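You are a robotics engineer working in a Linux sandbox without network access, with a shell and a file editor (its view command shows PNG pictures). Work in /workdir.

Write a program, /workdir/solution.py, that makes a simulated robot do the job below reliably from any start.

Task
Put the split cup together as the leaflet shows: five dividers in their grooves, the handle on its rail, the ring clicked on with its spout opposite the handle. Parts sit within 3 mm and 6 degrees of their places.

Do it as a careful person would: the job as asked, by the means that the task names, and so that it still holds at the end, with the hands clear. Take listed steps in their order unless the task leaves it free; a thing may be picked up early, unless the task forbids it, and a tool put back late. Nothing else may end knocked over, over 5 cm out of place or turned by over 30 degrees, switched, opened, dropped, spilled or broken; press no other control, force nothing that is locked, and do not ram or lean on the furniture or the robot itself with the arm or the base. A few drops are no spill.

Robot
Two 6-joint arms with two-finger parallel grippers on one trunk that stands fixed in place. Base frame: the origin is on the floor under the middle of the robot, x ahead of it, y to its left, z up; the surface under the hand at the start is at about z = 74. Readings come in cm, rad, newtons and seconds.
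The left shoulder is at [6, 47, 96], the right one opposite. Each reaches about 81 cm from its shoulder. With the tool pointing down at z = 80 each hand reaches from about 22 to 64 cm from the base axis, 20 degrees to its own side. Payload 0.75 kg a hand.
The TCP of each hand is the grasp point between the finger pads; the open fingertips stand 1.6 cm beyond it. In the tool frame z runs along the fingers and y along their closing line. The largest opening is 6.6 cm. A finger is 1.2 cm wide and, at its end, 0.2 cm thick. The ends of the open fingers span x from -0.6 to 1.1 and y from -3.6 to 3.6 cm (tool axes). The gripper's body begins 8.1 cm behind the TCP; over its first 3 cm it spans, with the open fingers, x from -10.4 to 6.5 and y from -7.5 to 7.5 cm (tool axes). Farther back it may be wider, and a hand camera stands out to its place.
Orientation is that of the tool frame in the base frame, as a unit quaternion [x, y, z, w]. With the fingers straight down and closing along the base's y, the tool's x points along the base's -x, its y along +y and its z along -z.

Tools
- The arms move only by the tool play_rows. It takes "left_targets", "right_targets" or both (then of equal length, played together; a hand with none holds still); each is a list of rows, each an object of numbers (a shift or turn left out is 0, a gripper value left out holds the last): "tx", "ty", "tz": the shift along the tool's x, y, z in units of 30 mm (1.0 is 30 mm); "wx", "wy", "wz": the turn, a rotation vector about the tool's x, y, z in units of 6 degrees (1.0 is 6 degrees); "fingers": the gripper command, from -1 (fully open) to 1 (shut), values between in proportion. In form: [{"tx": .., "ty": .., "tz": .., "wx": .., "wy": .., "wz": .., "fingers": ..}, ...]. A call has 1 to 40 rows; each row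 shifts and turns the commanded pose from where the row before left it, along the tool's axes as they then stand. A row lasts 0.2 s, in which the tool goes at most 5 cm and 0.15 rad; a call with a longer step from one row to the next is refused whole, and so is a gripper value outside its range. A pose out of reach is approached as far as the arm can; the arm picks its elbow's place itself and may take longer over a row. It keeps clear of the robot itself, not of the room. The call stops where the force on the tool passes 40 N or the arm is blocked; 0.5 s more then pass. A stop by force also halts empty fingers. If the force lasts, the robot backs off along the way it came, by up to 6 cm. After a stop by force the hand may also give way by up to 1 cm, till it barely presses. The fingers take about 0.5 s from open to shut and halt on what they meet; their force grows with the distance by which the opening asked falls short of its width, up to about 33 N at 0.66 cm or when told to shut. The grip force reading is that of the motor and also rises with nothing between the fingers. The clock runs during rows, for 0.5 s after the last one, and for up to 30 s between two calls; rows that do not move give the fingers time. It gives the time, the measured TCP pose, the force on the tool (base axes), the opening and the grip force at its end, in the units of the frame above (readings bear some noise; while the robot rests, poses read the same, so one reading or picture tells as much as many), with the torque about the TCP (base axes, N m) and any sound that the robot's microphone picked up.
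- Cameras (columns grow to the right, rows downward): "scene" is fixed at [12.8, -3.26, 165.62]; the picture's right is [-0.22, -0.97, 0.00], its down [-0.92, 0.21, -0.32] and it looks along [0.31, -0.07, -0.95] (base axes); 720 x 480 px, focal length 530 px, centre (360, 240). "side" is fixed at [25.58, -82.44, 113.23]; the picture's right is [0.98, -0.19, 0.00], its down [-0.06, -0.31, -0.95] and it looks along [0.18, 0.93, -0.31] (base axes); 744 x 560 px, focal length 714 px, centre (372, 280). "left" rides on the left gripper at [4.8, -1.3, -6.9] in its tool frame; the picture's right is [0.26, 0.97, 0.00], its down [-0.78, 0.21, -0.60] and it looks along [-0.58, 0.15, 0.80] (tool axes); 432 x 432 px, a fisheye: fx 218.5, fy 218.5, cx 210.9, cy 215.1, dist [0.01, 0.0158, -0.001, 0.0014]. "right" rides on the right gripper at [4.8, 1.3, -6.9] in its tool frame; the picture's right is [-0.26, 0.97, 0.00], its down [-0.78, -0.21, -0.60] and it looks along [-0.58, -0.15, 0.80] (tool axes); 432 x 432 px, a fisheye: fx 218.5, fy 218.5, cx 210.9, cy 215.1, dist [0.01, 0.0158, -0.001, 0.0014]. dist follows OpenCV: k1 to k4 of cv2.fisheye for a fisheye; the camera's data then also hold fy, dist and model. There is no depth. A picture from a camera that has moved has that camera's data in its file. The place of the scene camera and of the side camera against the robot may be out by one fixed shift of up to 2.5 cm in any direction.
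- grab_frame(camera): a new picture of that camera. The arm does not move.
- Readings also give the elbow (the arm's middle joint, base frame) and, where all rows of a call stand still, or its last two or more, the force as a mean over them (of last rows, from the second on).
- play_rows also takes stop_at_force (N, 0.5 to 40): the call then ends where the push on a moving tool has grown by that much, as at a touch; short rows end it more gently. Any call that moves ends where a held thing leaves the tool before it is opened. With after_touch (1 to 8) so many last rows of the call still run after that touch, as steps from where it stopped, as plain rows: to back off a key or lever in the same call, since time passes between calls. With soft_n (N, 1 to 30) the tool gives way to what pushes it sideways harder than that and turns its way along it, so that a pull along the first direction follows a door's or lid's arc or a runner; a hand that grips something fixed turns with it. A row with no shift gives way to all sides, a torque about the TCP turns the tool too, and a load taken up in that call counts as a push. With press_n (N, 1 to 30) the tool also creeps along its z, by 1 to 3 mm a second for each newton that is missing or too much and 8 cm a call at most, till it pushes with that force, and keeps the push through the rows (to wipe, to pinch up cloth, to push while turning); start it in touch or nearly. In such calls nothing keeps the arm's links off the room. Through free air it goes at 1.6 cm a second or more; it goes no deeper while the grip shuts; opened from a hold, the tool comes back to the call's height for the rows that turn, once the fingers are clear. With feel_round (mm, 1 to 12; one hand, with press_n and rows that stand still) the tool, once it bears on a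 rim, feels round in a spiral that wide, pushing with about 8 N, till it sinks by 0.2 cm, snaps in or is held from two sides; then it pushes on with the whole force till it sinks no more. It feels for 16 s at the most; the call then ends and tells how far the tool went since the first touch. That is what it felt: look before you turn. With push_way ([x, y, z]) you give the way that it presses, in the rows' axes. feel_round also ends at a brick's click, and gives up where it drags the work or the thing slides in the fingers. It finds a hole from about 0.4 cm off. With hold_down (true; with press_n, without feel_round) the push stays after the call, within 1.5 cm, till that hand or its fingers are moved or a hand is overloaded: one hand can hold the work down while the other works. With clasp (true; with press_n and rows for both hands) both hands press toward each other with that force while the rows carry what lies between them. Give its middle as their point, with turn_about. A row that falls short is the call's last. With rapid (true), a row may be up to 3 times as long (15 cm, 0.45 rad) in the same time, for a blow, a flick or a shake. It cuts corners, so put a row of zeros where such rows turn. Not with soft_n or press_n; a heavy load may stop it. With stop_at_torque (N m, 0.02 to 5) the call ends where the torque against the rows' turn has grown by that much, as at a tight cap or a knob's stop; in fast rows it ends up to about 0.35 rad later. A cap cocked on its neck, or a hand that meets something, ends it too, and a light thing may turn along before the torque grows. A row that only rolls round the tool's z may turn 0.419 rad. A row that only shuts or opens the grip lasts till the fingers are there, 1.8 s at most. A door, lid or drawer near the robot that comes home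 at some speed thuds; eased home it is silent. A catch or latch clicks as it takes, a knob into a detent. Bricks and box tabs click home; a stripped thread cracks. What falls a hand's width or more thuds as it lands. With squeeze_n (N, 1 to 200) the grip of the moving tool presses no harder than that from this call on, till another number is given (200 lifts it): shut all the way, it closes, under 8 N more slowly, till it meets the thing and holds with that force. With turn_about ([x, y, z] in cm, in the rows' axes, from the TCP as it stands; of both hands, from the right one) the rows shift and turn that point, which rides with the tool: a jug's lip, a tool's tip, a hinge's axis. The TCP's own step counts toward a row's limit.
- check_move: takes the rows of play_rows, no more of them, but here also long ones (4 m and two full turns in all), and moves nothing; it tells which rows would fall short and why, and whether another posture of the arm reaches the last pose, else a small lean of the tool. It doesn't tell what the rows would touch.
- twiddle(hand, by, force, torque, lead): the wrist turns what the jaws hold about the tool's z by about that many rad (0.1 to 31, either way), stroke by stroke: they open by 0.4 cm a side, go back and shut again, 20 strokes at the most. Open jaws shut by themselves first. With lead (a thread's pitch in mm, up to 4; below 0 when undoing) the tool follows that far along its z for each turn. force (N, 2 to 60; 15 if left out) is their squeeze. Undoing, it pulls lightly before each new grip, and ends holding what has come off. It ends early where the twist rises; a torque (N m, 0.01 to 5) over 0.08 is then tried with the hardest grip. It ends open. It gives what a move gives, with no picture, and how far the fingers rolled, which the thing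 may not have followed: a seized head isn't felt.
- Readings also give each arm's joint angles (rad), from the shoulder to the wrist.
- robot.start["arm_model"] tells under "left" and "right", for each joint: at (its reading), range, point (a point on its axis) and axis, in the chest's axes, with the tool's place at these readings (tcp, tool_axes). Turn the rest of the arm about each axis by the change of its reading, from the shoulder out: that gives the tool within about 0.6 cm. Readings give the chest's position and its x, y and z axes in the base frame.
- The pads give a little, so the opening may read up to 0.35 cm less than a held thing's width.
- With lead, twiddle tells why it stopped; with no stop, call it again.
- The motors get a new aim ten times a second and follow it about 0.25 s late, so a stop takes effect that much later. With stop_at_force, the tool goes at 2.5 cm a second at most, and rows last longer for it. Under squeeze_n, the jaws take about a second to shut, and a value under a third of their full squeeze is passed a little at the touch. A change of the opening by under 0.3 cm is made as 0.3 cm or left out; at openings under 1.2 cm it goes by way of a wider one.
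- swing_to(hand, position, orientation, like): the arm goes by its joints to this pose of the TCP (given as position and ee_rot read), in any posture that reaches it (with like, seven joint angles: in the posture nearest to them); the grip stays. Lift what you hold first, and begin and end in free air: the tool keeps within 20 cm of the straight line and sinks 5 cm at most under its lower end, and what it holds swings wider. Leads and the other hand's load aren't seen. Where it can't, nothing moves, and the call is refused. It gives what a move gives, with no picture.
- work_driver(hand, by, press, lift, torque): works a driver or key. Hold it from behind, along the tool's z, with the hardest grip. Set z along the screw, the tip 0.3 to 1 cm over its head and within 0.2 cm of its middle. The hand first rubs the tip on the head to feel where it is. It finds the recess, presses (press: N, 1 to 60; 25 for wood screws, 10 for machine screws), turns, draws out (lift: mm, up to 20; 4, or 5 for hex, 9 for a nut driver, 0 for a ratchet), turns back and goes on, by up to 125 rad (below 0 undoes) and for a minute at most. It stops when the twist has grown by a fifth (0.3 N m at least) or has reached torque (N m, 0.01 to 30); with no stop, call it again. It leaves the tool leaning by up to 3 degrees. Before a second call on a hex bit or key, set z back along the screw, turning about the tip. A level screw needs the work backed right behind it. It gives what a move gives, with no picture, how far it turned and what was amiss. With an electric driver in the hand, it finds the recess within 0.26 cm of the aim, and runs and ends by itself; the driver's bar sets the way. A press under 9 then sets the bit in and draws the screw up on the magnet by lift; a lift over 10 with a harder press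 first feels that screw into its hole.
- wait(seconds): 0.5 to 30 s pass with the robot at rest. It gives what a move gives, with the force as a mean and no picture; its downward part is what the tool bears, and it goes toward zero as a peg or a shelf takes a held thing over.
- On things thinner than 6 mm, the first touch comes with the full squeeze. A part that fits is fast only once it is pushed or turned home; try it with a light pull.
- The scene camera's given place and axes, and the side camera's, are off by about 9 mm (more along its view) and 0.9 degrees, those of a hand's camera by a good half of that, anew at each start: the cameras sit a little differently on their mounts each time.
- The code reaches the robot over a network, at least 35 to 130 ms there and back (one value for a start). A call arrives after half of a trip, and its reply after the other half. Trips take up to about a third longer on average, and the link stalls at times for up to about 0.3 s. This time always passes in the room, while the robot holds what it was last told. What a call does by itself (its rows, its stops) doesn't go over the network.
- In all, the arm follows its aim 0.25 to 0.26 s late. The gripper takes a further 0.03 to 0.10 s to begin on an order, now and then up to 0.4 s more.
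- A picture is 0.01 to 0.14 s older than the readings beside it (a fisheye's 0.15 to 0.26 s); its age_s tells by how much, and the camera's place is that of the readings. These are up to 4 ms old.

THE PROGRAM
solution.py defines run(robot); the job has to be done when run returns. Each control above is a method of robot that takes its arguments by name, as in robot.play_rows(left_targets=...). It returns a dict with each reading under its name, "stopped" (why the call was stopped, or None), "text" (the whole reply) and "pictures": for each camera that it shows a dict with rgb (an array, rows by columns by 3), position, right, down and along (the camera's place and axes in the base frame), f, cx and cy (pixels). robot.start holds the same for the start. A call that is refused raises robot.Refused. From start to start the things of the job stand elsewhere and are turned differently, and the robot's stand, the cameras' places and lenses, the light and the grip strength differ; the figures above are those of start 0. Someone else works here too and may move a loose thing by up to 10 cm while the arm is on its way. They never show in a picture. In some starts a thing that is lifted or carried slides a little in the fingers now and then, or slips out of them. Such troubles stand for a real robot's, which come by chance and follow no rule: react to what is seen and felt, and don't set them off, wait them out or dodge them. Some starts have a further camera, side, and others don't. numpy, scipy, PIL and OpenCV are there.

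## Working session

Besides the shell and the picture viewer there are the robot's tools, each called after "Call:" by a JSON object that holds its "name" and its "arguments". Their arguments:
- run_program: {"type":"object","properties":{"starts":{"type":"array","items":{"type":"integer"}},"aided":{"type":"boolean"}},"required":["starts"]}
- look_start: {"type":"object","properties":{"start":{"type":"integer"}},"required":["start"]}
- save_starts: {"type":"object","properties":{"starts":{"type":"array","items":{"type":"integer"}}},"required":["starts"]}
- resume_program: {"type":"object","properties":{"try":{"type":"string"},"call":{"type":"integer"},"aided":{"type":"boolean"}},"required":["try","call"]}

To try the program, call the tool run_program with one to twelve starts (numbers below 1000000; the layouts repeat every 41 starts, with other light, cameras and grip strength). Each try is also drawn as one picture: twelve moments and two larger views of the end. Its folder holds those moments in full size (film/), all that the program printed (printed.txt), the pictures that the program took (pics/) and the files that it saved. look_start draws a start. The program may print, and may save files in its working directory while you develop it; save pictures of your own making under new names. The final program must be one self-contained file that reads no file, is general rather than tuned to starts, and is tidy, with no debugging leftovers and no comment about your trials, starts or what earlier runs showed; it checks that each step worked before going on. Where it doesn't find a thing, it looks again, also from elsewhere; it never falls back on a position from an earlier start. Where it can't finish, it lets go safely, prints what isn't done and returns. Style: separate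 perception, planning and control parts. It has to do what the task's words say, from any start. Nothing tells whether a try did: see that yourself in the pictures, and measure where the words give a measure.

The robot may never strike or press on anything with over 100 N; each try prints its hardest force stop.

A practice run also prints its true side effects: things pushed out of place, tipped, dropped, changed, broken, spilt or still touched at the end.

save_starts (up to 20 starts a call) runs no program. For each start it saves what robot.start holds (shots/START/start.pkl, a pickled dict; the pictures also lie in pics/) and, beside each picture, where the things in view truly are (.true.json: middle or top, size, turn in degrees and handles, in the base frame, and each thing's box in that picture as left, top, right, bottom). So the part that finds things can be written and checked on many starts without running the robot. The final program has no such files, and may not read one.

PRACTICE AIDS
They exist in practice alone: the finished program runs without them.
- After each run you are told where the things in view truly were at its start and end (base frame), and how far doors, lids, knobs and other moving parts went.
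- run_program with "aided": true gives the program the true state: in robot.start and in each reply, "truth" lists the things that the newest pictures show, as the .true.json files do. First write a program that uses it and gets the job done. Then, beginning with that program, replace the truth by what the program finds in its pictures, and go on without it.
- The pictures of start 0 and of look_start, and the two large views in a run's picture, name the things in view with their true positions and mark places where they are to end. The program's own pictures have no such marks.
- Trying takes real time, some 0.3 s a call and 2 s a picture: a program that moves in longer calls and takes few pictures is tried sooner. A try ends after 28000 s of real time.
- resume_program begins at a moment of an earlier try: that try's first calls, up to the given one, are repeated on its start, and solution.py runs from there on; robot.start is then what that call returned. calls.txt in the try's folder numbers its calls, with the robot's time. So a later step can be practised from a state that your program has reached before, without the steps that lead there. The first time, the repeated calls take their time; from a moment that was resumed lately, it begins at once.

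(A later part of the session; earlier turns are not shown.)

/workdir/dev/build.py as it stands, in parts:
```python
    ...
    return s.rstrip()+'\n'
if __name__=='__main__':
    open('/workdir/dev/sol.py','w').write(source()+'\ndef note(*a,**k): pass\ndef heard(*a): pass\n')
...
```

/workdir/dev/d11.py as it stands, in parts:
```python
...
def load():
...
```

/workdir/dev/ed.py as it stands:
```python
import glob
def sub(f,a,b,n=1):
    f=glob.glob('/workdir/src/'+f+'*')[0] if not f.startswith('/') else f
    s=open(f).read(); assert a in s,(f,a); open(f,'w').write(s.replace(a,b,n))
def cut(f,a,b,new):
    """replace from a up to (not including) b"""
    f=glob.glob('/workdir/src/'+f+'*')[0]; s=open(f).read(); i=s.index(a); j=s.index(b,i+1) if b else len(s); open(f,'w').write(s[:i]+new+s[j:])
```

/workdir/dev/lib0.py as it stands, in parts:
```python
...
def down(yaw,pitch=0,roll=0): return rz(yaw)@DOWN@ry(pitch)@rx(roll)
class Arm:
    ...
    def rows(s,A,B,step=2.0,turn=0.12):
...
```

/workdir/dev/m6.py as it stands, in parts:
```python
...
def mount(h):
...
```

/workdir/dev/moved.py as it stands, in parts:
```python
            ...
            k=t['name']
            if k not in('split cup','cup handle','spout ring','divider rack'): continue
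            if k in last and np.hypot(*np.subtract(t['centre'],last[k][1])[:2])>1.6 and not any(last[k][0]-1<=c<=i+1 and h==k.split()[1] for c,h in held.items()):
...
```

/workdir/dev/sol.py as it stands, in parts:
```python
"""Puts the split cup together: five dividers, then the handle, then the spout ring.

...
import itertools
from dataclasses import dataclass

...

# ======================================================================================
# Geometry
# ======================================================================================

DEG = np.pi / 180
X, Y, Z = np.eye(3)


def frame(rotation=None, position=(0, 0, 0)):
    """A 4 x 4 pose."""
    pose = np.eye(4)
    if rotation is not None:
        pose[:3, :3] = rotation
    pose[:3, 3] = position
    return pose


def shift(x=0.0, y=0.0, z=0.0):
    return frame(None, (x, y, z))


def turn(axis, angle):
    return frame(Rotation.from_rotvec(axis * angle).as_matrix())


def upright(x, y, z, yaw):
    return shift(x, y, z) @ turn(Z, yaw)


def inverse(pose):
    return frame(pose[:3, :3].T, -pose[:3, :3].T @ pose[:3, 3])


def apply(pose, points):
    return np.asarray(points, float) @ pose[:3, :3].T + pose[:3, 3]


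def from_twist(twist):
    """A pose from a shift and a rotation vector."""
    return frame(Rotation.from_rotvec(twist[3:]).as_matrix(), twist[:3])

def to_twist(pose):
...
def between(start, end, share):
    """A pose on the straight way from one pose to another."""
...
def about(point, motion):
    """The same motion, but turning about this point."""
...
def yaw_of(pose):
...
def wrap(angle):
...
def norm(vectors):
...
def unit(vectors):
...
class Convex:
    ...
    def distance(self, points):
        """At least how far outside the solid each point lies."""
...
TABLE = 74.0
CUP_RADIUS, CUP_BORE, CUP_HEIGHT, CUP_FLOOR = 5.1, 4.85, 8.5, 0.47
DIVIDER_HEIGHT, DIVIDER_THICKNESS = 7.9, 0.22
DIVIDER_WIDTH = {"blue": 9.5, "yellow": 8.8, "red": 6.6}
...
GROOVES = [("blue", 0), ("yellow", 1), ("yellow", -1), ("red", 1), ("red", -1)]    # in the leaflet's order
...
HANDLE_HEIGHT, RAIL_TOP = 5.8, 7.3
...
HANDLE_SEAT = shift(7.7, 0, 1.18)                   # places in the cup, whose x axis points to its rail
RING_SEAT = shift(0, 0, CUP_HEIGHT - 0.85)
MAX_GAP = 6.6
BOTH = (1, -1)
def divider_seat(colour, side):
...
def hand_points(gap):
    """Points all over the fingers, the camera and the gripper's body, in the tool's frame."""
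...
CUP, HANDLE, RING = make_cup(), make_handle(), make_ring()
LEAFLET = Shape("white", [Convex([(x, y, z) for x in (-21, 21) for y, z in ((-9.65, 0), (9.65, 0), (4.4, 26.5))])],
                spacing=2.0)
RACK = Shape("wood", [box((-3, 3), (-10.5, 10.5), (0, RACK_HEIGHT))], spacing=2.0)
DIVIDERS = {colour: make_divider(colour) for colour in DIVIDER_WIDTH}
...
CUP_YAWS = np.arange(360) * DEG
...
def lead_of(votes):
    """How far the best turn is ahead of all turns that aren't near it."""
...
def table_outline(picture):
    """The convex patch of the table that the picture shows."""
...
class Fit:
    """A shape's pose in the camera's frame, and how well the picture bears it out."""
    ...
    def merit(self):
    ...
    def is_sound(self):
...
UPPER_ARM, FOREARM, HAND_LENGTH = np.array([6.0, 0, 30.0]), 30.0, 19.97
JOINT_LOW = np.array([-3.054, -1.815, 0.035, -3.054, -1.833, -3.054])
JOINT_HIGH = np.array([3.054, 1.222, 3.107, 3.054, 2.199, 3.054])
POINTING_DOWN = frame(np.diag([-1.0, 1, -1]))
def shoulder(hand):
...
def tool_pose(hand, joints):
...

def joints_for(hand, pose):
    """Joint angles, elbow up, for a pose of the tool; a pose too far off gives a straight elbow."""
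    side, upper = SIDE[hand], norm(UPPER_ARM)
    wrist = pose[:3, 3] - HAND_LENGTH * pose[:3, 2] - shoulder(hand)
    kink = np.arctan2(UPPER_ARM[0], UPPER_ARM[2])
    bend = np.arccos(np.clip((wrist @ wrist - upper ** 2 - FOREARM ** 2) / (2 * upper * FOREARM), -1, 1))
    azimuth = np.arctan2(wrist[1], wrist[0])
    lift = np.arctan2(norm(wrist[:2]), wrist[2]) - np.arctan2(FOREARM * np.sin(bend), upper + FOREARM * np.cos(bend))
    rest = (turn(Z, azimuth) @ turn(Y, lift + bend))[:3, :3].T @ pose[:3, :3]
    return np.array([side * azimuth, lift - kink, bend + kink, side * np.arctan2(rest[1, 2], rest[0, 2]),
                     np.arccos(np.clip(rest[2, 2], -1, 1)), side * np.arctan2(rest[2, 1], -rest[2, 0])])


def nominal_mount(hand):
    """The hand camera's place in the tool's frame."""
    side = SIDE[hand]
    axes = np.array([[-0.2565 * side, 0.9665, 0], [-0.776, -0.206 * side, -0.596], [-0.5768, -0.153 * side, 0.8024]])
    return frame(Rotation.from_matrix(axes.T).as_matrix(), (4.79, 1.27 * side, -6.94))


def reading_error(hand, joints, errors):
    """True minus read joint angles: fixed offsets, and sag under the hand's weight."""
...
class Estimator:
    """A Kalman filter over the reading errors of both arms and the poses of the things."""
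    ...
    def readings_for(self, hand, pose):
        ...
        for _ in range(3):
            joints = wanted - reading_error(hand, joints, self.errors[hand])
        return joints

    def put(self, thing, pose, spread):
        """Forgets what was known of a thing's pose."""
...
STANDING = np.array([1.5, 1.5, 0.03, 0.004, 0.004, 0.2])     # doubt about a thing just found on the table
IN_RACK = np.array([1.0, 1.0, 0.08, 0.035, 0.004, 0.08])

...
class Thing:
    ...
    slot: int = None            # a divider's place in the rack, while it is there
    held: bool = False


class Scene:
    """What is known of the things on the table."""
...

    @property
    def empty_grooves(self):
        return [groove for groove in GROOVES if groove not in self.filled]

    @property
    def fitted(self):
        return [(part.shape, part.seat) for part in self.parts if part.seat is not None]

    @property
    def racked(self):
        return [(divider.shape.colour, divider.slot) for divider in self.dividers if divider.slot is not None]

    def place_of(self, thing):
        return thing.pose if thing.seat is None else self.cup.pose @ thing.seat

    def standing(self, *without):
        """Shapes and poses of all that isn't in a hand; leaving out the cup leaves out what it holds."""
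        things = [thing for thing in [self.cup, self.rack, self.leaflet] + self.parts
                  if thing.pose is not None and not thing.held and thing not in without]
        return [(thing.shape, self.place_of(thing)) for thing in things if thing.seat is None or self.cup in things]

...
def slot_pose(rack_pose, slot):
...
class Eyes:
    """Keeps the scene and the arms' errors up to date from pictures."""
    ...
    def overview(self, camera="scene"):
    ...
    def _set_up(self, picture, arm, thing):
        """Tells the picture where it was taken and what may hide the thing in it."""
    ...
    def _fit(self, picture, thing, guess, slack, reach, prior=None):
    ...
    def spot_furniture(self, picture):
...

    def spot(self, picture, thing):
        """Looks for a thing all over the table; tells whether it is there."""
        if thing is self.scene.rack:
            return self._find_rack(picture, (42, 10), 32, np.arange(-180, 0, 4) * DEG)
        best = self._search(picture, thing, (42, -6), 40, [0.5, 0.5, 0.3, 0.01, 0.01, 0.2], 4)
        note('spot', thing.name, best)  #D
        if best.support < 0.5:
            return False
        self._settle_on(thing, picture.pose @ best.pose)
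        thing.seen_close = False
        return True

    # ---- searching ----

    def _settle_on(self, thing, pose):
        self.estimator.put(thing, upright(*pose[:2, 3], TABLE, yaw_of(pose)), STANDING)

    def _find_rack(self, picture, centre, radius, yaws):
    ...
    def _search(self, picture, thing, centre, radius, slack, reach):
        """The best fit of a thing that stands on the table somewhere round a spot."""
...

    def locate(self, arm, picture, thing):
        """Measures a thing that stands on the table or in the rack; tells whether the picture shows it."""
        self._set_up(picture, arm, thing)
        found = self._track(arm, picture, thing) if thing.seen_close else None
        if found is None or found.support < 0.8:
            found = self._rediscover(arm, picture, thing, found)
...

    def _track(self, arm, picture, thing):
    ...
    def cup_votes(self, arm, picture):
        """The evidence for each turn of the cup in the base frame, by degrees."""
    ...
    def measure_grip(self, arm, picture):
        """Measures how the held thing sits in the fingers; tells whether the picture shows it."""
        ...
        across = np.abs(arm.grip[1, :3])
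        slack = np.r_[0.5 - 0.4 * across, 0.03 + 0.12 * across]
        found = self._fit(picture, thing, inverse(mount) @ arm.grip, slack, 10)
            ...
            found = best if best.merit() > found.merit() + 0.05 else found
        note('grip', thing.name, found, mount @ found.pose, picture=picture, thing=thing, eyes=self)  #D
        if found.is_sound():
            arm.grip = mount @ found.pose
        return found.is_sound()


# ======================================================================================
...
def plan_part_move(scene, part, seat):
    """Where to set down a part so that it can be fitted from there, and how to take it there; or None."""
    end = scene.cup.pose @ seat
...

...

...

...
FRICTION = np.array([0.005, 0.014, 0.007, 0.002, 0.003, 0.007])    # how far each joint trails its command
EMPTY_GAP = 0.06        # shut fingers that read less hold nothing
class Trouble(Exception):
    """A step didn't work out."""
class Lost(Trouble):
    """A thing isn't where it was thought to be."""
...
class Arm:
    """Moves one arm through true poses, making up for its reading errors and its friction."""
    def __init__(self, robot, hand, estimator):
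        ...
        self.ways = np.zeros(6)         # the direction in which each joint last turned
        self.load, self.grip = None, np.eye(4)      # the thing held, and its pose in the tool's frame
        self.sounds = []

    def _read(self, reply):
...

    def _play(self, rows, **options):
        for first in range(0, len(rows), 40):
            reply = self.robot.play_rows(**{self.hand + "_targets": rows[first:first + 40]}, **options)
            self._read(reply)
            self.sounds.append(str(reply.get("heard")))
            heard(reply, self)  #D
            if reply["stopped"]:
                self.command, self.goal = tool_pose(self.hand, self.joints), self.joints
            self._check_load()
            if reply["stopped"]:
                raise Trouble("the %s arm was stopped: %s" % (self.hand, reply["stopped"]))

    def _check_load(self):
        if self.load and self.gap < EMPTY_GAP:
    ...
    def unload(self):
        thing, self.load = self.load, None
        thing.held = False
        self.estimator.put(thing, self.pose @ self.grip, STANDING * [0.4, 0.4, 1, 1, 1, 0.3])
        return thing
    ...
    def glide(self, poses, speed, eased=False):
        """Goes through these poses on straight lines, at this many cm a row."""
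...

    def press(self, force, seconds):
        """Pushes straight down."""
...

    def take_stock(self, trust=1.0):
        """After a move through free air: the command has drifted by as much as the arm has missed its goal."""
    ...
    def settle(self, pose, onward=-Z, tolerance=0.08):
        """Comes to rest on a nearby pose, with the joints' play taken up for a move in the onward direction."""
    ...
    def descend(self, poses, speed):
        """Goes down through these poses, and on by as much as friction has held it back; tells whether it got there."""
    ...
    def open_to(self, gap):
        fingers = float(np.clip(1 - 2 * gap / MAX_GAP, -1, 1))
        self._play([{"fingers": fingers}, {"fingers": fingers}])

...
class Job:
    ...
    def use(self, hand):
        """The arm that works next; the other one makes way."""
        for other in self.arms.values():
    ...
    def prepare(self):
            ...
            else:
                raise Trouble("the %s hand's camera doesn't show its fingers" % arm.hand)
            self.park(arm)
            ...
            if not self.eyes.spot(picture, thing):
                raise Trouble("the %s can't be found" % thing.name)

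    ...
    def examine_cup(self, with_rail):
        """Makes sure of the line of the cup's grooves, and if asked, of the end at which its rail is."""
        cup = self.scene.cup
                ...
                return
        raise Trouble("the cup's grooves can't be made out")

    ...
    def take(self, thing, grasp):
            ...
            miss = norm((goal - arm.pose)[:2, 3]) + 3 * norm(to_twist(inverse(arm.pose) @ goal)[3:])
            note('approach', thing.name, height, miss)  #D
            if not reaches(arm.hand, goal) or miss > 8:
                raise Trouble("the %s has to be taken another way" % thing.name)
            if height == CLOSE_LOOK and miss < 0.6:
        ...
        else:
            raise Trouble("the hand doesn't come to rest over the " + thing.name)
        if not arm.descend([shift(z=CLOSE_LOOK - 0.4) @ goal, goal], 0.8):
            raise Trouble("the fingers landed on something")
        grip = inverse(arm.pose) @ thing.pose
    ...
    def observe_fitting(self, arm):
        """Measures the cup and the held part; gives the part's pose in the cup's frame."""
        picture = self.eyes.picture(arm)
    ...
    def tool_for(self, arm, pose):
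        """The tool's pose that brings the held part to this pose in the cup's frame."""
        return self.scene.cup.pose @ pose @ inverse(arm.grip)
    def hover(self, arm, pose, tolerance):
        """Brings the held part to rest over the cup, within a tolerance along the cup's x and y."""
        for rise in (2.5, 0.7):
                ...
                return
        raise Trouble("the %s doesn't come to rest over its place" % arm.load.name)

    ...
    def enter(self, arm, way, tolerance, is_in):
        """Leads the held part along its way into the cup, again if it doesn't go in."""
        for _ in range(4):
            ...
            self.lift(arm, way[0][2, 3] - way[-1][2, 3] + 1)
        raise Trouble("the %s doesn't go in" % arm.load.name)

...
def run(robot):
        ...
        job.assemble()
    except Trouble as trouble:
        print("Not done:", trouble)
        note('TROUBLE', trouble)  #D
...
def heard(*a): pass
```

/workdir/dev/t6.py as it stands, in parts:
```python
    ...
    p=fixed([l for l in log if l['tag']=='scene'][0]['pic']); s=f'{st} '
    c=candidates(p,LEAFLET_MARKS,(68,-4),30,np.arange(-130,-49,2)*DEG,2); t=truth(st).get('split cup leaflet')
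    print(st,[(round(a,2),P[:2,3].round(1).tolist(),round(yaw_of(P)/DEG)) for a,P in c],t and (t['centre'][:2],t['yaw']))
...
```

View /workdir/view/a.png

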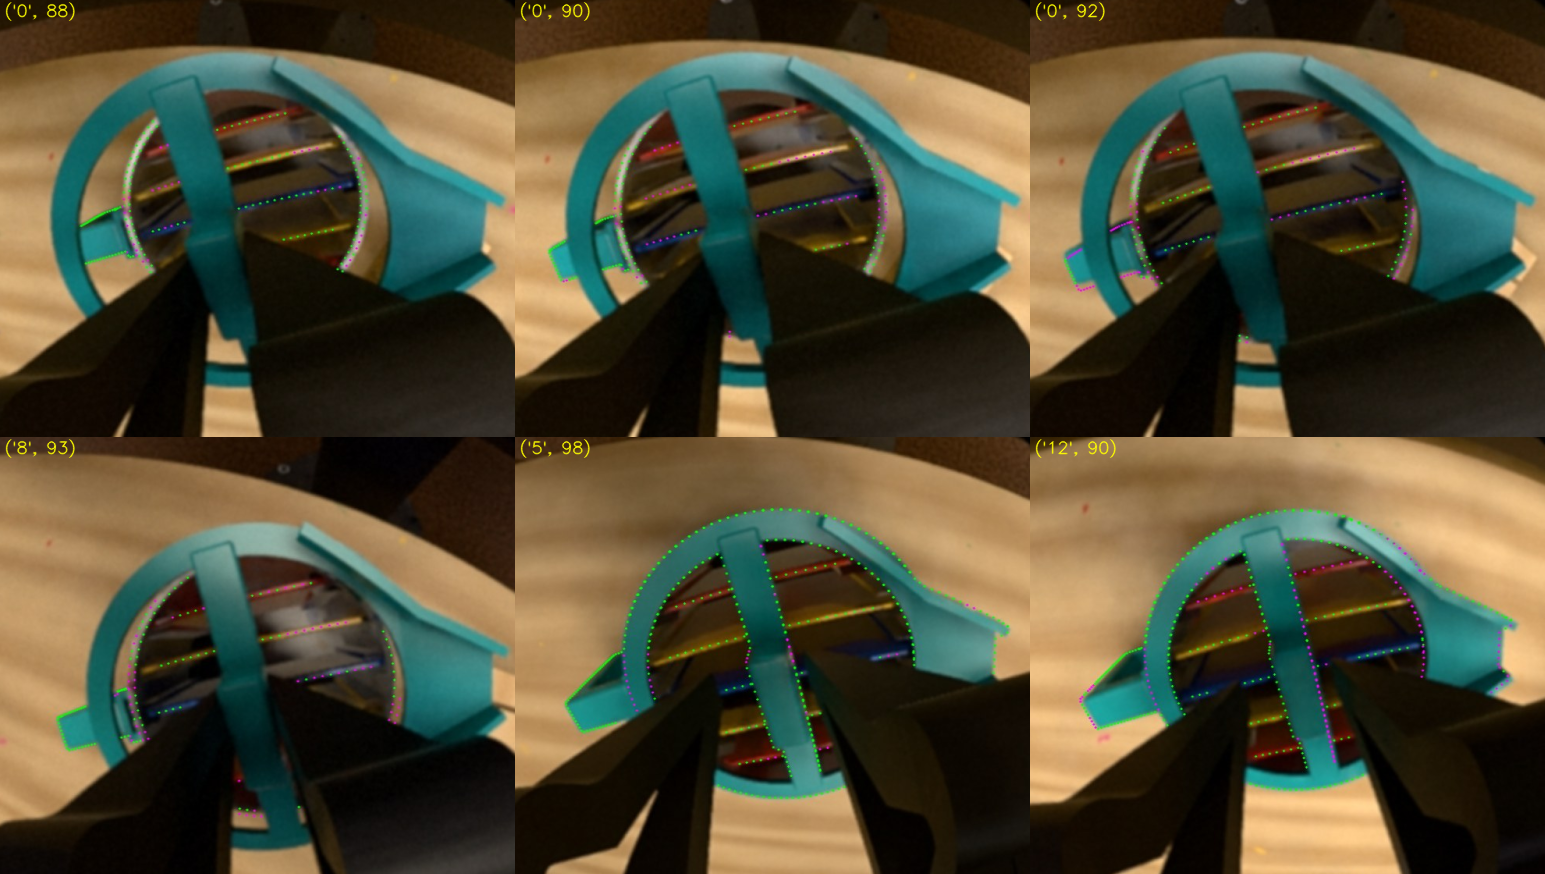

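```bash
cd /workdir/dev; python3 - <<'E'
from ed import *
cut('30','def joints_for','def nominal_mount','''def joints_for(hand, poses):
    """Joint angles, elbow up, for one or many poses of the tool; a pose too far off gives a straight elbow."""
    side, upper = SIDE[hand], norm(UPPER_ARM)
    wrist = poses[..., :3, 3] - HAND_LENGTH * poses[..., :3, 2] - shoulder(hand)
    kink = np.arctan2(UPPER_ARM[0], UPPER_ARM[2])
    bend = np.arccos(np.clip((norm(wrist) ** 2 - upper ** 2 - FOREARM ** 2) / (2 * upper * FOREARM), -1, 1))
    azimuth = np.arctan2(wrist[..., 1], wrist[..., 0])
    lift = np.arctan2(norm(wrist[..., :2]), wrist[..., 2]) \\
        - np.arctan2(FOREARM * np.sin(bend), upper + FOREARM * np.cos(bend))
    forearm = Rotation.from_euler("ZY", np.stack([azimuth, lift + bend], -1))
    rest = forearm.inv().as_matrix() @ poses[..., :3, :3]
    return np.stack([side * azimuth, lift - kink, bend + kink, side * np.arctan2(rest[..., 1, 2], rest[..., 0, 2]),
                     np.arccos(np.clip(rest[..., 2, 2], -1, 1)), side * np.arctan2(rest[..., 2, 1], -rest[..., 2, 0])], -1)


''')
sub('30','''            joints = wanted - reading_error(hand, joints, self.errors[hand])
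        return joints''','''            joints = wanted - reading_error(hand, joints, self.errors[hand])
        return joints.clip(JOINT_LOW + 0.02, JOINT_HIGH - 0.02)''')

open('/workdir/src/40_planning.py','w').write('''# ======================================================================================
# Planning
# ======================================================================================

SAFE_HEIGHT = TABLE + 10.5      # above all the parts
CARRY_HEIGHT = 3.5              # at which things are carried over the free table
DETOUR_COST = 8.0               # of having to move a part before it can be fitted


def tool_at(position, heading, pitch=0.0):
    """The tool pointing down, its camera behind it; a negative pitch tips the fingers forward."""
    return upright(*position, heading) @ POINTING_DOWN @ turn(Y, pitch)


def parking(hand):
    return tool_at((30, -58 * SIDE[hand], 106), 0, -10 * DEG)


def bearing(hand, spot):
    offset = spot[:2] - shoulder(hand)[:2]
    return np.arctan2(offset[1], offset[0])


def within_reach(joints):
    return (joints[..., 2] > 0.5) & (joints[..., 4] > 0.25) \\
        & ((joints > JOINT_LOW + 0.15) & (joints < JOINT_HIGH - 0.15)).all(-1)


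def effort(hand, poses, rise=0.0):
    """How awkward tool poses are for an arm that must also rise from them; infinite if out of reach."""
    joints = joints_for(hand, poses)
    strain = (np.maximum(0, 1.1 - joints[..., 2]) / 0.6) ** 2 + (joints[..., 3] / 1.2) ** 2 \\
        + (np.maximum(0, 0.6 - joints[..., 4]) / 0.35) ** 2 + (joints[..., 5] / 2.5) ** 2
    return np.where(within_reach(joints) & within_reach(joints_for(hand, shift(z=rise) @ poses)), strain, np.inf)


def clearance(points, obstacles):
    """How far each point is from the nearest obstacle."""
    distances = [shape.hull.distance(apply(inverse(pose), points)) for shape, pose in obstacles]
    return np.min(distances + [np.full(points.shape[:-1], 99.0)], axis=0)


def swept_points(gap, load=None, grip=None):
    """Points on the hand and on what it holds, in the tool's frame."""
    points = hand_points(round(min(gap, MAX_GAP), 1))
    if load is None:
        return points
    return np.vstack([points, apply(grip, load.shape.points[::4]), apply(grip, load.shape.corners)])


# ---- routes ----

def straight(start, end):
    twist = to_twist(inverse(start) @ end)
    count = int(max(norm(twist[:3]) / 2, norm(twist[3:]) / 0.1)) + 1
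    return [between(start, end, step / count) for step in range(1, count + 1)]


def swing(hand, start, end):
    """The way on which all joints turn evenly."""
    first, last = joints_for(hand, start), joints_for(hand, end)
    count = int(np.max(np.abs(last - first) / [0.04, 0.04, 0.06, 0.1, 0.1, 0.1])) + 1
    return [tool_pose(hand, joints) for joints in np.linspace(first, last, count + 1)[1:]]


def route(hand, start, goal, points, obstacles, floors=(SAFE_HEIGHT,)):
    """Tool poses from start to goal that keep the points clear: up to one of the floors, across, and down."""
    def lifted(pose, floor, back):
        pose = shift(z=max(0, floor - apply(pose, points)[:, 2].min())) @ pose
        toward = unit((shoulder(hand) - pose[:3, 3]) * [1, 1, 0])
        for retreat in range(back, 30, 2):
            if joints_for(hand, shift(*retreat * toward) @ pose)[2] > 0.45:
                break
        return shift(*retreat * toward) @ pose

    def room(poses):
        return clearance(np.array([apply(pose, points) for pose in poses]), obstacles).min()

    def ways():
        if norm((goal - start)[:2, 3]) < 3 and norm(to_twist(inverse(start) @ goal)[3:]) < 0.8:
            yield straight(start, goal)
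        for floor, back in [(floor, 0) for floor in floors] + [(floors[-1] + 3, 8), (floors[-1] + 8, 16)]:
            up, over = lifted(start, floor, back), lifted(goal, floor, back)
            yield straight(start, up) + swing(hand, up, over) + straight(over, goal)

    needed, best = min(1.5, room([start, goal]) - 0.3), (-np.inf, None)
    for poses in ways():
        joints = joints_for(hand, np.array([start] + poses))
        if np.abs(np.diff(joints, axis=0)).max() < 0.6 and np.abs(joints[1:, 3]).max() < 2.2:
            best = max(best, (room(poses), poses), key=lambda option: option[0])
            if best[0] >= needed:
                break
    return best[1] if best[0] >= min(needed, 0.3) else None


def viewpoint(hand, mount, target, heading, ahead, obstacles):
    """A tool pose from which the camera sees a point at this angle ahead of the tool's axis; or None."""
    for pitch in np.array([-10, 0, -20, -30, -40]) * DEG:
        tool = tool_at((0, 0, 0), heading, pitch)
        camera = target - 20 * tool_at((0, 0, 0), heading, pitch - ahead)[:3, 2]
        pose = shift(*camera - apply(tool, mount[:3, 3])) @ tool
        if np.isfinite(effort(hand, pose)) and clearance(apply(pose, swept_points(MAX_GAP)), obstacles).min() > 2:
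            return pose
    return None


# ---- grasps ----

@dataclass
class Grasp:
    pose: np.ndarray        # of the tool, in the thing's frame
    opening: float
    width: float            # of the thing between the fingers
    for_fitting: bool       # so that the camera can guide the thing into the cup
    cost: float = 0.0
    hand: str = None

    @property
    def rise(self):
        return 10.0 if self.for_fitting else 6.0


def grasps_of(thing, for_fitting):
    def varied(position, headings, pitches, opening, width):
        return [Grasp(tool_at(position, heading * DEG, pitch * DEG), opening, width, for_fitting, abs(pitch - pitches[0]) / 20)
                for heading in headings for pitch in pitches]

    leans = (0, -10, 10) if for_fitting else (0, -15, -30, -42)
    if thing.shape is CUP:
        wall = (CUP_RADIUS + CUP_BORE) / 2
        return [grasp for side in BOTH for grasp in varied((0, side * wall, CUP_HEIGHT - 0.1), (0, 180), leans, 1.5, 0.25)]
    if thing.shape is HANDLE:
        return varied((0.55, 0, HANDLE_HEIGHT - 0.3), (0,) if for_fitting else (0, 180), leans, 4.2, 1.72) \\
            + varied((0, 0, HANDLE_HEIGHT - 0.3), () if for_fitting else (90, -90), leans, MAX_GAP, 5.0)
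    if thing.shape is RING:
        return varied((0, 0, 2.9), (90, -90), leans, 3.4, 1.08) \\
            + varied((0, 0, 2.9), () if for_fitting else (0, 180), leans, 5.2, 3.06)
    return varied((0, 0, DIVIDER_HEIGHT - 0.1), (0, 180), (-22, -30, -38, -10), 3.0, DIVIDER_THICKNESS)


def crowding(grasp, pose, obstacles):
    """The cost of the hand's nearness to other things when it has a thing at this pose."""
    room = clearance(apply(pose @ grasp.pose, swept_points(grasp.opening)), obstacles).min()
    return max(0, 2.5 - room) if room > 0.5 else np.inf


def ways_to_take(scene, thing, for_fitting, *ignoring):
    """The grasps, with their hands and costs, by which a thing can be taken from where it is."""
    if thing.grasp:
        return [thing.grasp]
    obstacles = scene.standing(*scene.neighbours(thing), *ignoring)
    ways = [replace(grasp, hand=hand, cost=grasp.cost + effort(hand, thing.pose @ grasp.pose, grasp.rise))
            for hand in scene.free_hands for grasp in grasps_of(thing, for_fitting)]
    ways = [replace(way, cost=way.cost + crowding(way, thing.pose, obstacles)) for way in ways if np.isfinite(way.cost)]
    return [way for way in ways if np.isfinite(way.cost)]


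def least_effort(ways, poses):
    """For each pose, the cost of bringing a thing there by the best of these grasps."""
    costs = [way.cost + effort(way.hand, poses @ way.pose, way.rise) for way in ways]
    return np.min(costs + [np.full(poses.shape[:-2], np.inf)], axis=0)


def best_way(ways, pose, obstacles):
    """The best of these grasps for leaving a thing at a pose, with its whole cost; or None."""
    ways = [replace(way, cost=least_effort([way], pose) + crowding(way, pose, obstacles)) for way in ways]
    return min((way for way in ways if np.isfinite(way.cost)), key=lambda way: way.cost, default=None)


def plan_fitting(scene, parts, seat):
    """The part, the seat and the grasp with which a place in the cup is easiest to fill; or None."""
    parts = [part for part in parts if part.grasp] or parts
    options = [(part, turned, best_way(ways_to_take(scene, part, True), scene.cup.pose @ turned, scene.standing(part, scene.cup)))
               for part in parts for turned in equal_seats(part, seat)]
    return min((option for option in options if option[2]), key=lambda option: option[2].cost, default=None)


def equal_seats(part, seat):
    return [seat, seat @ turn(Z, np.pi)] if part.is_divider else [seat]


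# ---- places on the table ----

def standing_places(scene, thing, yaws):
    """Upright poses on the free table, and the cost of their nearness to other things."""
    spots = np.array(list(itertools.product(range(20, 62, 2), range(-36, 36, 2), [TABLE])), float)
    poses = np.array([turn(Z, yaw) for yaw in yaws for _ in spots])
    poses[:, :3, 3] = np.tile(spots, (len(yaws), 1))
    outline = thing.shape.corners[:, :2]
    if thing is scene.cup:
        outline = np.vstack([outline, apply(HANDLE_SEAT, HANDLE.corners)[:, :2]])
    outline = np.vstack([outline[ConvexHull(outline).vertices], (0, 0)])
    points = outline @ poses[:, :3, :2].transpose(0, 2, 1) + poses[:, None, :3, 3] + 0.9 * Z
    room = np.minimum(clearance(points, scene.standing(thing)), -scene.table.distance(points)).min(1)
    return poses[room > 2.5], 0.6 * np.maximum(0, 5 - room[room > 2.5])


def plan_move(scene, thing, poses, costs):
    """The cheapest of these places to which a thing can be carried: the place, the grasp and the cost; or None."""
    ways, obstacles = ways_to_take(scene, thing, False), scene.standing(thing)
    order = costs + 0.7 * least_effort(ways, poses)
    for index in np.argsort(order)[:min(100, np.isfinite(order).sum())]:
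        way = best_way(ways, poses[index], obstacles)
        if way:
            return poses[index], way, costs[index]
    return None


def work_left(scene, cup_poses):
    """How hard the remaining parts are to fit with the cup at each of these poses; the next one counts most."""
    total, weight = 0, 2.0
    for part, seat in scene.open_seats():
        cost = np.min([least_effort(ways_to_take(scene, part, True, scene.cup), cup_poses @ turned)
                       for turned in equal_seats(part, seat)], axis=0)
        if not part.is_divider and not part.grasp:
            ways = [replace(grasp, hand=hand) for hand in SIDE for grasp in grasps_of(part, True)]
            cost = np.minimum(cost, DETOUR_COST + least_effort(ways, cup_poses @ seat))
        total, weight = total + weight * np.minimum(cost, 3 * DETOUR_COST) * (0.4 if part.is_divider else 1), 1.0
    return total


def plan_cup_move(scene):
    """A clearly better place for the cup, and the grasp that takes it there; or None."""
    poses, costs = standing_places(scene, scene.cup, np.arange(0, 360, 15) * DEG)
    plan = plan_move(scene, scene.cup, poses, costs + work_left(scene, poses))
    note('cup plan', plan and (plan[0], plan[1].hand, plan[1].cost, plan[2]), work_left(scene, scene.cup.pose))  #D
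    return plan[:2] if plan and plan[2] < work_left(scene, scene.cup.pose) - 2.5 else None


def plan_part_move(scene, part, seat):
    """A place from which a part can be fitted, and the grasp that takes it there; or None."""
    poses, costs = standing_places(scene, part, np.arange(0, 360, 20) * DEG)
    ways = [replace(grasp, hand=hand, cost=grasp.cost + effort(hand, scene.cup.pose @ seat @ grasp.pose, grasp.rise))
            for hand in SIDE for grasp in grasps_of(part, True)]
    plan = plan_move(scene, part, poses, costs + least_effort(ways, poses) + 0.02 * norm((poses - part.pose)[:, :2, 3]))
    return plan and plan[:2]


def plan_set_down(scene, thing):
    """A free place near by for a thing that is in a hand; or None."""
    poses, costs = standing_places(scene, thing, yaw_of(thing.pose) + np.array([0, 30, -30, 60, -60]) * DEG)
    plan = plan_move(scene, thing, poses, costs + 0.2 * norm((poses - thing.pose)[:, :2, 3]))
    return plan and plan[0]


''')
sub('00','from dataclasses import dataclass','from dataclasses import dataclass, replace')
sub('35','''    held: bool = False
''','''    grasp: object = None        # how it is held, while it is in a hand

    @property
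    def is_divider(self):
        return self.shape in DIVIDERS.values()
''')
sub('35','not thing.held and','not thing.grasp and')
sub('35','''    def place_of(self, thing):''','''    @property
    def free_hands(self):
        return [hand for hand in SIDE if not any(thing.grasp and thing.grasp.hand == hand for thing in [self.cup] + self.parts)]

    def loose_dividers(self, colour):
        """The dividers of a colour that aren't in the cup; one that is in a hand comes first."""
        dividers = [divider for divider in self.dividers if divider.shape.colour == colour and divider.seat is None]
        return sorted(dividers, key=lambda divider: divider.grasp is None)

    def open_seats(self):
        """The parts that are still to be fitted, with their seats, in the leaflet's order."""
        loose = {colour: self.loose_dividers(colour) for colour in DIVIDERS}
        pairs = [(loose[groove[0]].pop(0), divider_seat(*groove)) for groove in self.empty_grooves]
        return pairs + [(part, seat) for part, seat in ((self.handle, HANDLE_SEAT), (self.ring, RING_SEAT)) if part.seat is None]

    def neighbours(self, thing):
        """What the fingers come close to when they take a thing."""
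        return [thing] if thing.slot is None else [self.rack] + self.dividers

    def place_of(self, thing):''')
sub('35','''    def locate(self, arm, picture, thing):
        """Measures a thing that stands on the table or in the rack; tells whether the picture shows it."""
        self._set_up(picture, arm, thing)
        found = self._track(arm, picture, thing) if thing.seen_close else None
        if found is None or found.support < 0.8:''','''    def locate(self, arm, picture, thing, search=True):
        """Measures a thing that stands on the table or in the rack; tells whether the picture shows it."""
        self._set_up(picture, arm, thing)
        found = self._track(arm, picture, thing) if thing.seen_close else None
        if found is None or (search and found.support < 0.8):''')
cut('35','''        slack = np.r_[0.5 - 0.4 * across''','''        note('grip',''','''        slack, expected = np.r_[0.5 - 0.4 * across, 0.03 + 0.12 * across], inverse(mount) @ arm.grip
        found = self._fit(picture, thing, expected, slack * [0.25, 0.25, 0.25, 0.15, 0.15, 0.15], 8)
        if found.support < 0.9:
            slides = [about((0, 0, 0.8), turn(Y, angle * DEG) @ shift(z=drop))
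                      for angle in (-24, -12, 0, 12, 24) for drop in (0, 0.7, 1.4)] if found.support < 0.75 else [np.eye(4)]
            best = max((self._fit(picture, thing, inverse(mount) @ slide @ arm.grip, slack, 12) for slide in slides), key=Fit.merit)
            found = best if best.merit() > found.merit() + 0.1 else found
''')
sub('35','''        if found.is_sound():
            arm.grip = mount @ found.pose
''','''        if found.is_sound():
            arm.grip = mount @ found.pose
            thing.grasp = replace(thing.grasp, pose=inverse(arm.grip), cost=0.0)
        thing.pose = arm.pose @ arm.grip
''')
sub('50','thing.held = False','thing.grasp = None')
E
cat > ../src/60_task.py <<'E'
# ======================================================================================
# Handling things
# ======================================================================================

CLOSE_LOOK = 2.6        # height above a grasp of the last look


class Handler:
    """Looks for things, takes them, carries them and leaves them."""

    def __init__(self, robot):
        self.scene = Scene()
        self.estimator = Estimator([self.scene.cup] + self.scene.parts)
        self.eyes = Eyes(robot, self.scene, self.estimator)
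        self.arms = {hand: Arm(robot, hand, self.estimator) for hand in SIDE}

    # ---- moving ----

    def travel(self, arm, goal, ignoring=(), floors=(SAFE_HEIGHT,)):
        points = swept_points(arm.gap, arm.load, arm.grip)
        poses = route(arm.hand, arm.aim, goal, points, self.scene.standing(*ignoring), floors)
        if poses is None:
            raise Trouble("there is no clear way for the %s arm" % arm.hand)
        arm.glide(poses, 2.5 if arm.load else 3.5, eased=True)
        arm.take_stock()

    def park(self, arm):
        if norm((arm.aim - parking(arm.hand))[:3, 3]) > 6:
            self.travel(arm, parking(arm.hand))

    def use(self, hand):
        """The arm that works next; the other one makes way."""
        for other in self.arms.values():
            if other.hand != hand:
                self.park(other)
        return self.arms[hand]

    # ---- looking ----

    def calibrate(self, arm):
        arm.open_to(MAX_GAP)
        for view in [None, parking(arm.hand)] + [tool_at((30, y * -SIDE[arm.hand], 102), 0, 0) for y in (35, 25, 45)]:
            if view is not None:
                self.travel(arm, view)
            if self.eyes.calibrate(arm):
                return
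        raise Trouble("the %s hand's camera doesn't show its fingers" % arm.hand)

    def survey(self):
        """Finds all loose things from above, with the arms out of the way."""
        scene = self.scene
        for arm in self.arms.values():
            self.park(arm)
        picture = self.eyes.overview()
        if scene.table is None:
            self.eyes.spot_furniture(picture)
        for thing in (scene.rack, scene.cup, scene.ring, scene.handle):
            if thing.seat is None and not thing.grasp and (thing is not scene.rack or scene.racked):
                if not self.eyes.spot(picture, thing):
                    raise Trouble("the %s can't be found" % thing.name)

    def find(self, arm, thing):
        """Measures a thing with a hand's camera, from higher up and aside if it doesn't show; gives the picture."""
        for aside, up in ((0, 0), (2, 2), (-5, 5)):
            if up:
                self.travel(arm, shift(z=up) @ arm.aim @ shift(y=aside * SIDE[arm.hand]))
            picture = self.eyes.picture(arm)
            if self.eyes.locate(arm, picture, thing):
                return picture
        raise Lost(thing)

    def view(self, thing, headings, ahead):
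        """Takes a free hand's camera to look at a thing, along one of that hand's headings; gives the arm, or None."""
        target, obstacles = thing.pose[:3, 3] + thing.shape.high[2] / 2 * Z, self.scene.standing()
        poses = {hand: viewpoint(hand, self.estimator.mounts[hand], target, headings[hand], ahead, obstacles)
                 for hand in self.scene.free_hands}
        hand = min((hand for hand in poses if poses[hand] is not None), key=lambda h: effort(h, poses[h]), default=None)
        if hand is None:
            return None
        arm = self.use(hand)
        arm.open_to(MAX_GAP)
        self.travel(arm, poses[hand])
        return arm

    def look_at(self, thing):
        arm = self.view(thing, {hand: bearing(hand, thing.pose[:3, 3]) for hand in SIDE}, 6 * DEG)
        if arm:
            self.find(arm, thing)

    def examine_cup(self, with_rail):
        """Makes sure of the line of the cup's grooves, and if asked, of the end at which its rail is."""
        cup = self.scene.cup
        votes = np.exp(-(wrap(2 * (CUP_YAWS - yaw_of(cup.pose))) / (24 * DEG)) ** 2)
        for detour in (0, 180, 50, 0, -50, 0, 120, -120, 0):
            heading = yaw_of(cup.pose) + (180 + detour) * DEG
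            arm = self.view(cup, dict.fromkeys(SIDE, heading), 12 * DEG) or self.view(cup, dict.fromkeys(SIDE, heading + np.pi), 12 * DEG)
            if arm is None:
                continue
            votes = 0.8 * votes + self.eyes.cup_votes(arm, self.find(arm, cup))
            change = wrap(votes.argmax() * DEG - yaw_of(cup.pose))
            lead = lead_of(votes if with_rail else np.maximum(votes[:180], votes[180:]))
            note('examine', arm.hand, detour, change / DEG, votes.max(), lead)  #D
            if abs(change) > 3 * DEG and (with_rail or lead > 1.2 or abs(change) < 170 * DEG):
                self.estimator.put(cup, cup.pose @ turn(Z, change), STANDING * [1, 1, 1, 1, 1, 0.3])
            if abs(wrap(2 * change)) < 8 * DEG and votes.max() > 2.2 and lead > 1.0:
                return
        raise Trouble("the cup's grooves can't be made out")

    # ---- taking and leaving ----

    def take(self, thing, grasp):
        arm = self.use(grasp.hand)
        arm.open_to(grasp.opening if thing.seen_close else MAX_GAP)
        far_look = height = max(SAFE_HEIGHT + 3.5 - (thing.pose @ grasp.pose)[2, 3], 6)
        for _ in range(7):
            close = height == CLOSE_LOOK
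            self.travel(arm, shift(z=height) @ thing.pose @ grasp.pose, self.scene.neighbours(thing) if close else ())
            if close:
                arm.settle(arm.aim, tolerance=0.25)
            self.find(arm, thing)
            goal = thing.pose @ grasp.pose
            miss = norm((goal - arm.pose)[:2, 3]) + 3 * norm(to_twist(inverse(arm.pose) @ goal)[3:])
            note('approach', thing.name, arm.hand, height, miss)  #D
            if miss > 4 or joints_for(arm.hand, goal)[2] < 0.4:
                raise Trouble("the %s has to be taken another way" % thing.name)
            if close and miss < 0.6:
                break
            height = CLOSE_LOOK if miss < 2 else far_look
            arm.open_to(grasp.opening)
        else:
            raise Trouble("the hand doesn't come to rest over the " + thing.name)
        if not arm.descend([shift(z=CLOSE_LOOK - 0.4) @ goal, goal], 0.8):
            raise Trouble("the fingers landed on something")
        grip = inverse(arm.pose) @ thing.pose
        arm.open_to(0)
        note('shut', thing.name, arm.gap, arm.lag, to_twist(grip @ grasp.pose))  #D
        if not max(grasp.width - 0.4, EMPTY_GAP) < arm.gap < grasp.width + 0.4:
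            arm.open_to(grasp.opening)
            raise Lost(thing, "wasn't between the fingers")
        slid = to_twist(grip @ grasp.pose) * [1, 0, 1, 0, 1, 0]
        arm.load, arm.grip, thing.grasp = thing, from_twist(slid) @ inverse(grasp.pose), grasp
        if thing.slot is not None:
            self.draw_from_rack(arm)
        else:
            arm.lift(CARRY_HEIGHT)
        arm.take_stock()

    def draw_from_rack(self, arm):
        """Lifts a divider leaning toward the rack's middle; leaning away, it would wedge and take the rack along."""
        divider = arm.load
        foot, inward = (arm.aim @ arm.grip)[:3, 3], -np.sign(divider.slot) * self.scene.rack.pose[:3, 1]
        level = upright(*foot, yaw_of(arm.aim @ arm.grip)) @ inverse(arm.grip)
        arm.glide([shift(z=height) @ about(foot + Z, turn(np.cross(Z, inward), lean * DEG)) @ level
                   for height, lean in ((0.1, 1.5), (1.0, 2.0), (2.8, 2.5))], 0.4)
        divider.slot = None
        arm.lift(7.2, 1.5)

    def let_go(self, arm, opening, rise):
        arm.unload()
        arm.open_to(opening)
        arm.lift(rise)
        arm.take_stock()

    def set_down(self, arm, place):
        """Carries the held thing low over the table and stands it there."""
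        thing, opening = arm.load, arm.load.grasp.opening
        self.eyes.measure_grip(arm, self.eyes.picture(arm))
        self.travel(arm, shift(z=CARRY_HEIGHT) @ place @ inverse(arm.grip), floors=TABLE + np.array([CARRY_HEIGHT, 7, 10.5]))
        self.eyes.measure_grip(arm, self.eyes.picture(arm))
        arm.descend([shift(z=height) @ place @ inverse(arm.grip) for height in (2.0, -0.2)], 0.4)
        note('set down', arm.lag, (arm.pose @ arm.grip)[2, 3])  #D
        self.let_go(arm, opening, 4)
        self.estimator.put(thing, upright(*thing.pose[:2, 3], TABLE, yaw_of(thing.pose)), JUST_LEFT)

    def move_thing(self, thing, place, grasp):
        arm = self.arms[grasp.hand]
        self.take(thing, grasp)
        self.set_down(arm, place)
        self.find(arm, thing)


# ======================================================================================
# The job
# ======================================================================================

def foot_miss(shape, pose, wanted):
    """How far the foot of a shape is from where it should be, along x and y."""
    foot = shape.corners[shape.corners[:, 2] < 0.01]
    if shape is HANDLE:
        foot = foot[foot[:, 0] < -1.5]
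    return np.abs((apply(pose, foot) - apply(wanted, foot))[:, :2]).max(0)


class Job(Handler):
    """The leaflet's steps.  Each can be begun again after a trouble."""

    def prepare(self):
        for arm in self.arms.values():
            self.calibrate(arm)
            self.park(arm)
        self.survey()

    def stand_cup(self):
        """Moves the cup if the arms reach it clearly better elsewhere; tells whether it did."""
        plan = plan_cup_move(self.scene)
        if plan:
            self.move_thing(self.scene.cup, *plan)
        return plan is not None

    def place_cup(self):
        self.examine_cup(with_rail=False)
        self.stand_cup()
        self.examine_cup(with_rail=True)

    def fetch(self, parts, seat):
        """Takes one of these parts so that it can be fitted; gives the arm and the seat."""
        scene = self.scene
        if not scene.cup.seen_close:
            self.examine_cup(with_rail=True)
        if len(parts) == 1 and not (parts[0].is_divider or parts[0].seen_close):
            self.look_at(parts[0])
        plan = plan_fitting(scene, parts, seat)
        if plan is None and self.stand_cup():
            plan = plan_fitting(scene, parts, seat)
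        if plan is None and not (parts[0].is_divider or parts[0].grasp):
            move = plan_part_move(scene, parts[0], seat)
            if move:
                self.move_thing(parts[0], *move)
                plan = plan_fitting(scene, parts, seat)
        if plan is None:
            raise Trouble("the %s can't be brought to the cup" % parts[0].name)
        part, seat, grasp = plan
        if not part.grasp:
            self.take(part, grasp)
        return self.use(grasp.hand), seat

    # ---- leading a part into the cup ----

    def observe_fitting(self, arm):
        """Measures the cup and the held part; gives the part's pose in the cup's frame."""
        cup, picture = self.scene.cup, self.eyes.picture(arm)
        self.eyes.measure_grip(arm, picture)
        covered = arm.load is self.scene.ring and (inverse(cup.pose) @ arm.load.pose)[2, 3] < CUP_HEIGHT + 2.3
        if not self.eyes.locate(arm, picture, cup, search=not covered) and not covered:
            raise Lost(cup)
        return inverse(cup.pose) @ arm.pose @ arm.grip

    def tool_for(self, arm, pose):
        """The tool's pose that brings the held part to this pose in the cup's frame."""
        goal = self.scene.cup.pose @ pose @ inverse(arm.grip)
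        if joints_for(arm.hand, goal)[2] < 0.35:
            raise Trouble("the cup is out of the %s arm's reach" % arm.hand)
        return goal

    def hover(self, arm, pose, tolerance):
        """Brings the held part to rest over the cup, within a tolerance along the cup's x and y."""
        for rise in (2.8, 0.7):
            self.travel(arm, shift(z=rise) @ self.tool_for(arm, pose))
            self.observe_fitting(arm)
        for attempt in range(6):
            goal = self.tool_for(arm, pose)
            if norm((goal - arm.aim)[:2, 3]) > 1.5:
                self.travel(arm, shift(z=2.5) @ goal)
            arm.settle(goal)
            now = self.observe_fitting(arm)
            miss = foot_miss(arm.load.shape, now, pose)
            note('hover', miss, now[2, 3] - pose[2, 3])  #D
            if (miss < np.array(tolerance) * (1 + 0.2 * attempt)).all():
                return
        raise Trouble("the %s doesn't come to rest over its place" % arm.load.name)

    def feed(self, arm, poses, speed):
        arm.glide([self.tool_for(arm, pose) for pose in poses], speed)

    def enter(self, arm, way, tolerance, is_in):
        """Leads the held part along its way into the cup, again if it doesn't go in."""
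        for _ in range(4):
            self.hover(arm, way[0], tolerance)
            self.feed(arm, way[1:], 0.25)
            now = self.observe_fitting(arm)
            note('entered', arm.lag, to_twist(inverse(way[-1]) @ now), foot_miss(arm.load.shape, now, way[-1]))  #D
            if is_in(now[2, 3] - way[-1][2, 3], foot_miss(arm.load.shape, now, way[-1])):
                return
            arm.lift(way[0][2, 3] - way[-1][2, 3] + 1)
        raise Trouble("the %s doesn't go in" % arm.load.name)

    # ---- the steps ----

    def fit_divider(self, groove):
        colour, scene = groove[0], self.scene
        arm, seat = self.fetch(scene.loose_dividers(colour), divider_seat(*groove))
        divider, ahead, width = arm.load, -np.sign(arm.grip[0, 0]), DIVIDER_WIDTH[colour]

        def leaning(outward, height, share):
            return shift(z=height - CUP_FLOOR) @ seat @ shift(ahead * outward) \
                @ about((ahead * width / 2, 0, 0), turn(Y, ahead * share * 1.2 / width))

        way = [leaning(*step) for step in ((-0.3, 9.3, 1), (-0.3, 7.7, 1), (0.12, 7.5, 1), (0.12, 6.8, 0.5), (0.03, 5.8, 0))]
        self.enter(arm, way, (0.2, 0.12), lambda high, miss: high < 0.8 and miss[1] < 0.3)
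        self.feed(arm, [way[-1], shift(z=0.8) @ seat], 0.5)
        note('down', arm.lag, arm.force)  #D
        self.let_go(arm, 0.9, 3)
        divider.seat, scene.filled[groove] = seat, divider
        self.find(arm, scene.cup)

    def fit_handle(self):
        handle = self.scene.handle
        arm, seat = self.fetch([handle], HANDLE_SEAT)
        way = [shift(outward, 0, height - seat[2, 3]) @ seat
               for outward, height in ((0.25, 9.2), (0.25, 8.0), (-0.12, 7.7), (-0.05, 7.0), (0, 5.6))]
        self.enter(arm, way, (0.15, 0.07), lambda high, miss: high < 0.8 and (miss < 0.3).all())
        self.feed(arm, [way[-1], shift(z=-0.2) @ seat], 0.5)
        note('down', arm.lag, arm.force)  #D
        self.let_go(arm, 3.2, 5)
        handle.seat = seat
        self.find(arm, self.scene.cup)

    def fit_ring(self):
        ring = self.scene.ring
        arm, seat = self.fetch([ring], RING_SEAT)
        ahead = -np.sign(arm.grip[0, 1])

        def leaning(outward, height, share):
            return shift(0, ahead * outward, height) @ about((0, ahead * 5.2, 0), turn(X, -ahead * share * 9 * DEG))

        way = [leaning(*step) for step in ((0.35, 9.3, 1), (0.35, 8.1, 1), (-0.2, 8.05, 1), (-0.15, 7.9, 0.4), (0, 7.6, 0))]
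        self.enter(arm, way, (0.12, 0.2), lambda high, miss: (miss < 0.4).all())
        if not any("snap" in arm.press(force, 2.4) for force in (26, 30)):
            raise Trouble("the ring doesn't click on")
        self.let_go(arm, 2.6, 5)
        ring.seat = seat
        self.eyes.locate(arm, self.eyes.picture(arm), self.scene.cup)  #D

    def finish(self):
        for arm in self.arms.values():
            self.park(arm)

    # ---- carrying on after troubles ----

    def withdraw(self, arm):
        """Lifts a hand, and what it holds, clear of the work."""
        lowest = apply(arm.pose, swept_points(arm.gap, arm.load, arm.grip))[:, 2].min()
        if lowest < SAFE_HEIGHT and not (arm.load and not arm.load.grasp.for_fitting):
            arm.lift(SAFE_HEIGHT - lowest)
            arm.take_stock()

    def put_down(self, arm):
        self.eyes.measure_grip(arm, self.eyes.picture(arm))
        place = plan_set_down(self.scene, arm.load)
        if place is None:
            raise Trouble("there is no free place for the " + arm.load.name)
        self.set_down(arm, place)

    def recover(self, trouble):
        for arm in self.arms.values():
            self.withdraw(arm)
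            if arm.load and not arm.load.grasp.for_fitting:
                self.put_down(arm)
        if isinstance(trouble, Lost):
            trouble.thing.seen_close = False
            self.survey()

    def persist(self, step):
        trouble = None
        for _ in range(6):
            try:
                if trouble:
                    self.recover(trouble)
                return step()
            except Trouble as new_trouble:
                trouble = new_trouble
                note('TROUBLE', trouble)  #D
                print('trouble:', trouble)  #D
        raise trouble

    def assemble(self):
        dividers = [functools.partial(self.fit_divider, groove) for groove in GROOVES]
        for step in [self.prepare, self.place_cup, *dividers, self.fit_handle, self.fit_ring, self.finish]:
            self.persist(step)


def run(robot):
    job = Job(robot)
    try:
        job.assemble()
    except Trouble as trouble:
        print("Not done:", trouble)
        for arm in job.arms.values(): job.eyes.picture(arm)  #D
        job.eyes.overview()  #D
E
python3 - <<'E'
from ed import *
sub('35','IN_RACK =','JUST_LEFT = STANDING * [0.4, 0.4, 1, 1, 1, 0.3]\nIN_RACK =')
sub('50','STANDING * [0.4, 0.4, 1, 1, 1, 0.3]','JUST_LEFT')
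sub('50','        self.sounds = []\n','')
sub('50','''    def _play(self, rows, **options):
''','''    def _play(self, rows, **options):
        """Plays rows; gives what was heard."""
        sounds = ""
''')
sub('50','''            self.sounds.append(str(reply.get("heard")))
''','''            sounds += str(reply.get("heard", ""))
''')
sub('50','''(self.hand, reply["stopped"]))
''','''(self.hand, reply["stopped"]))
        return sounds
''')
cut('50','    def press','    def take_stock','''    def lift(self, height, speed=1.0):
        self.glide([shift(z=height) @ self.aim], speed, eased=True)

    def press(self, force, seconds):
        """Pushes straight down; gives what was heard."""
        way = (self.pose[:3, :3].T @ -Z).tolist()
        sounds = self._play([{"tz": 0.0}] * round(seconds / 0.2), press_n=force, push_way=way)
        self.command, self.goal = tool_pose(self.hand, self.joints + self.ways * FRICTION), self.joints
        return sounds

''')
sub('50','''        fingers = float(np.clip(1 - 2 * gap / MAX_GAP, -1, 1))
        self._play([{"fingers": fingers}, {"fingers": fingers}])''','''        if gap != self.opening:
            self.opening = gap
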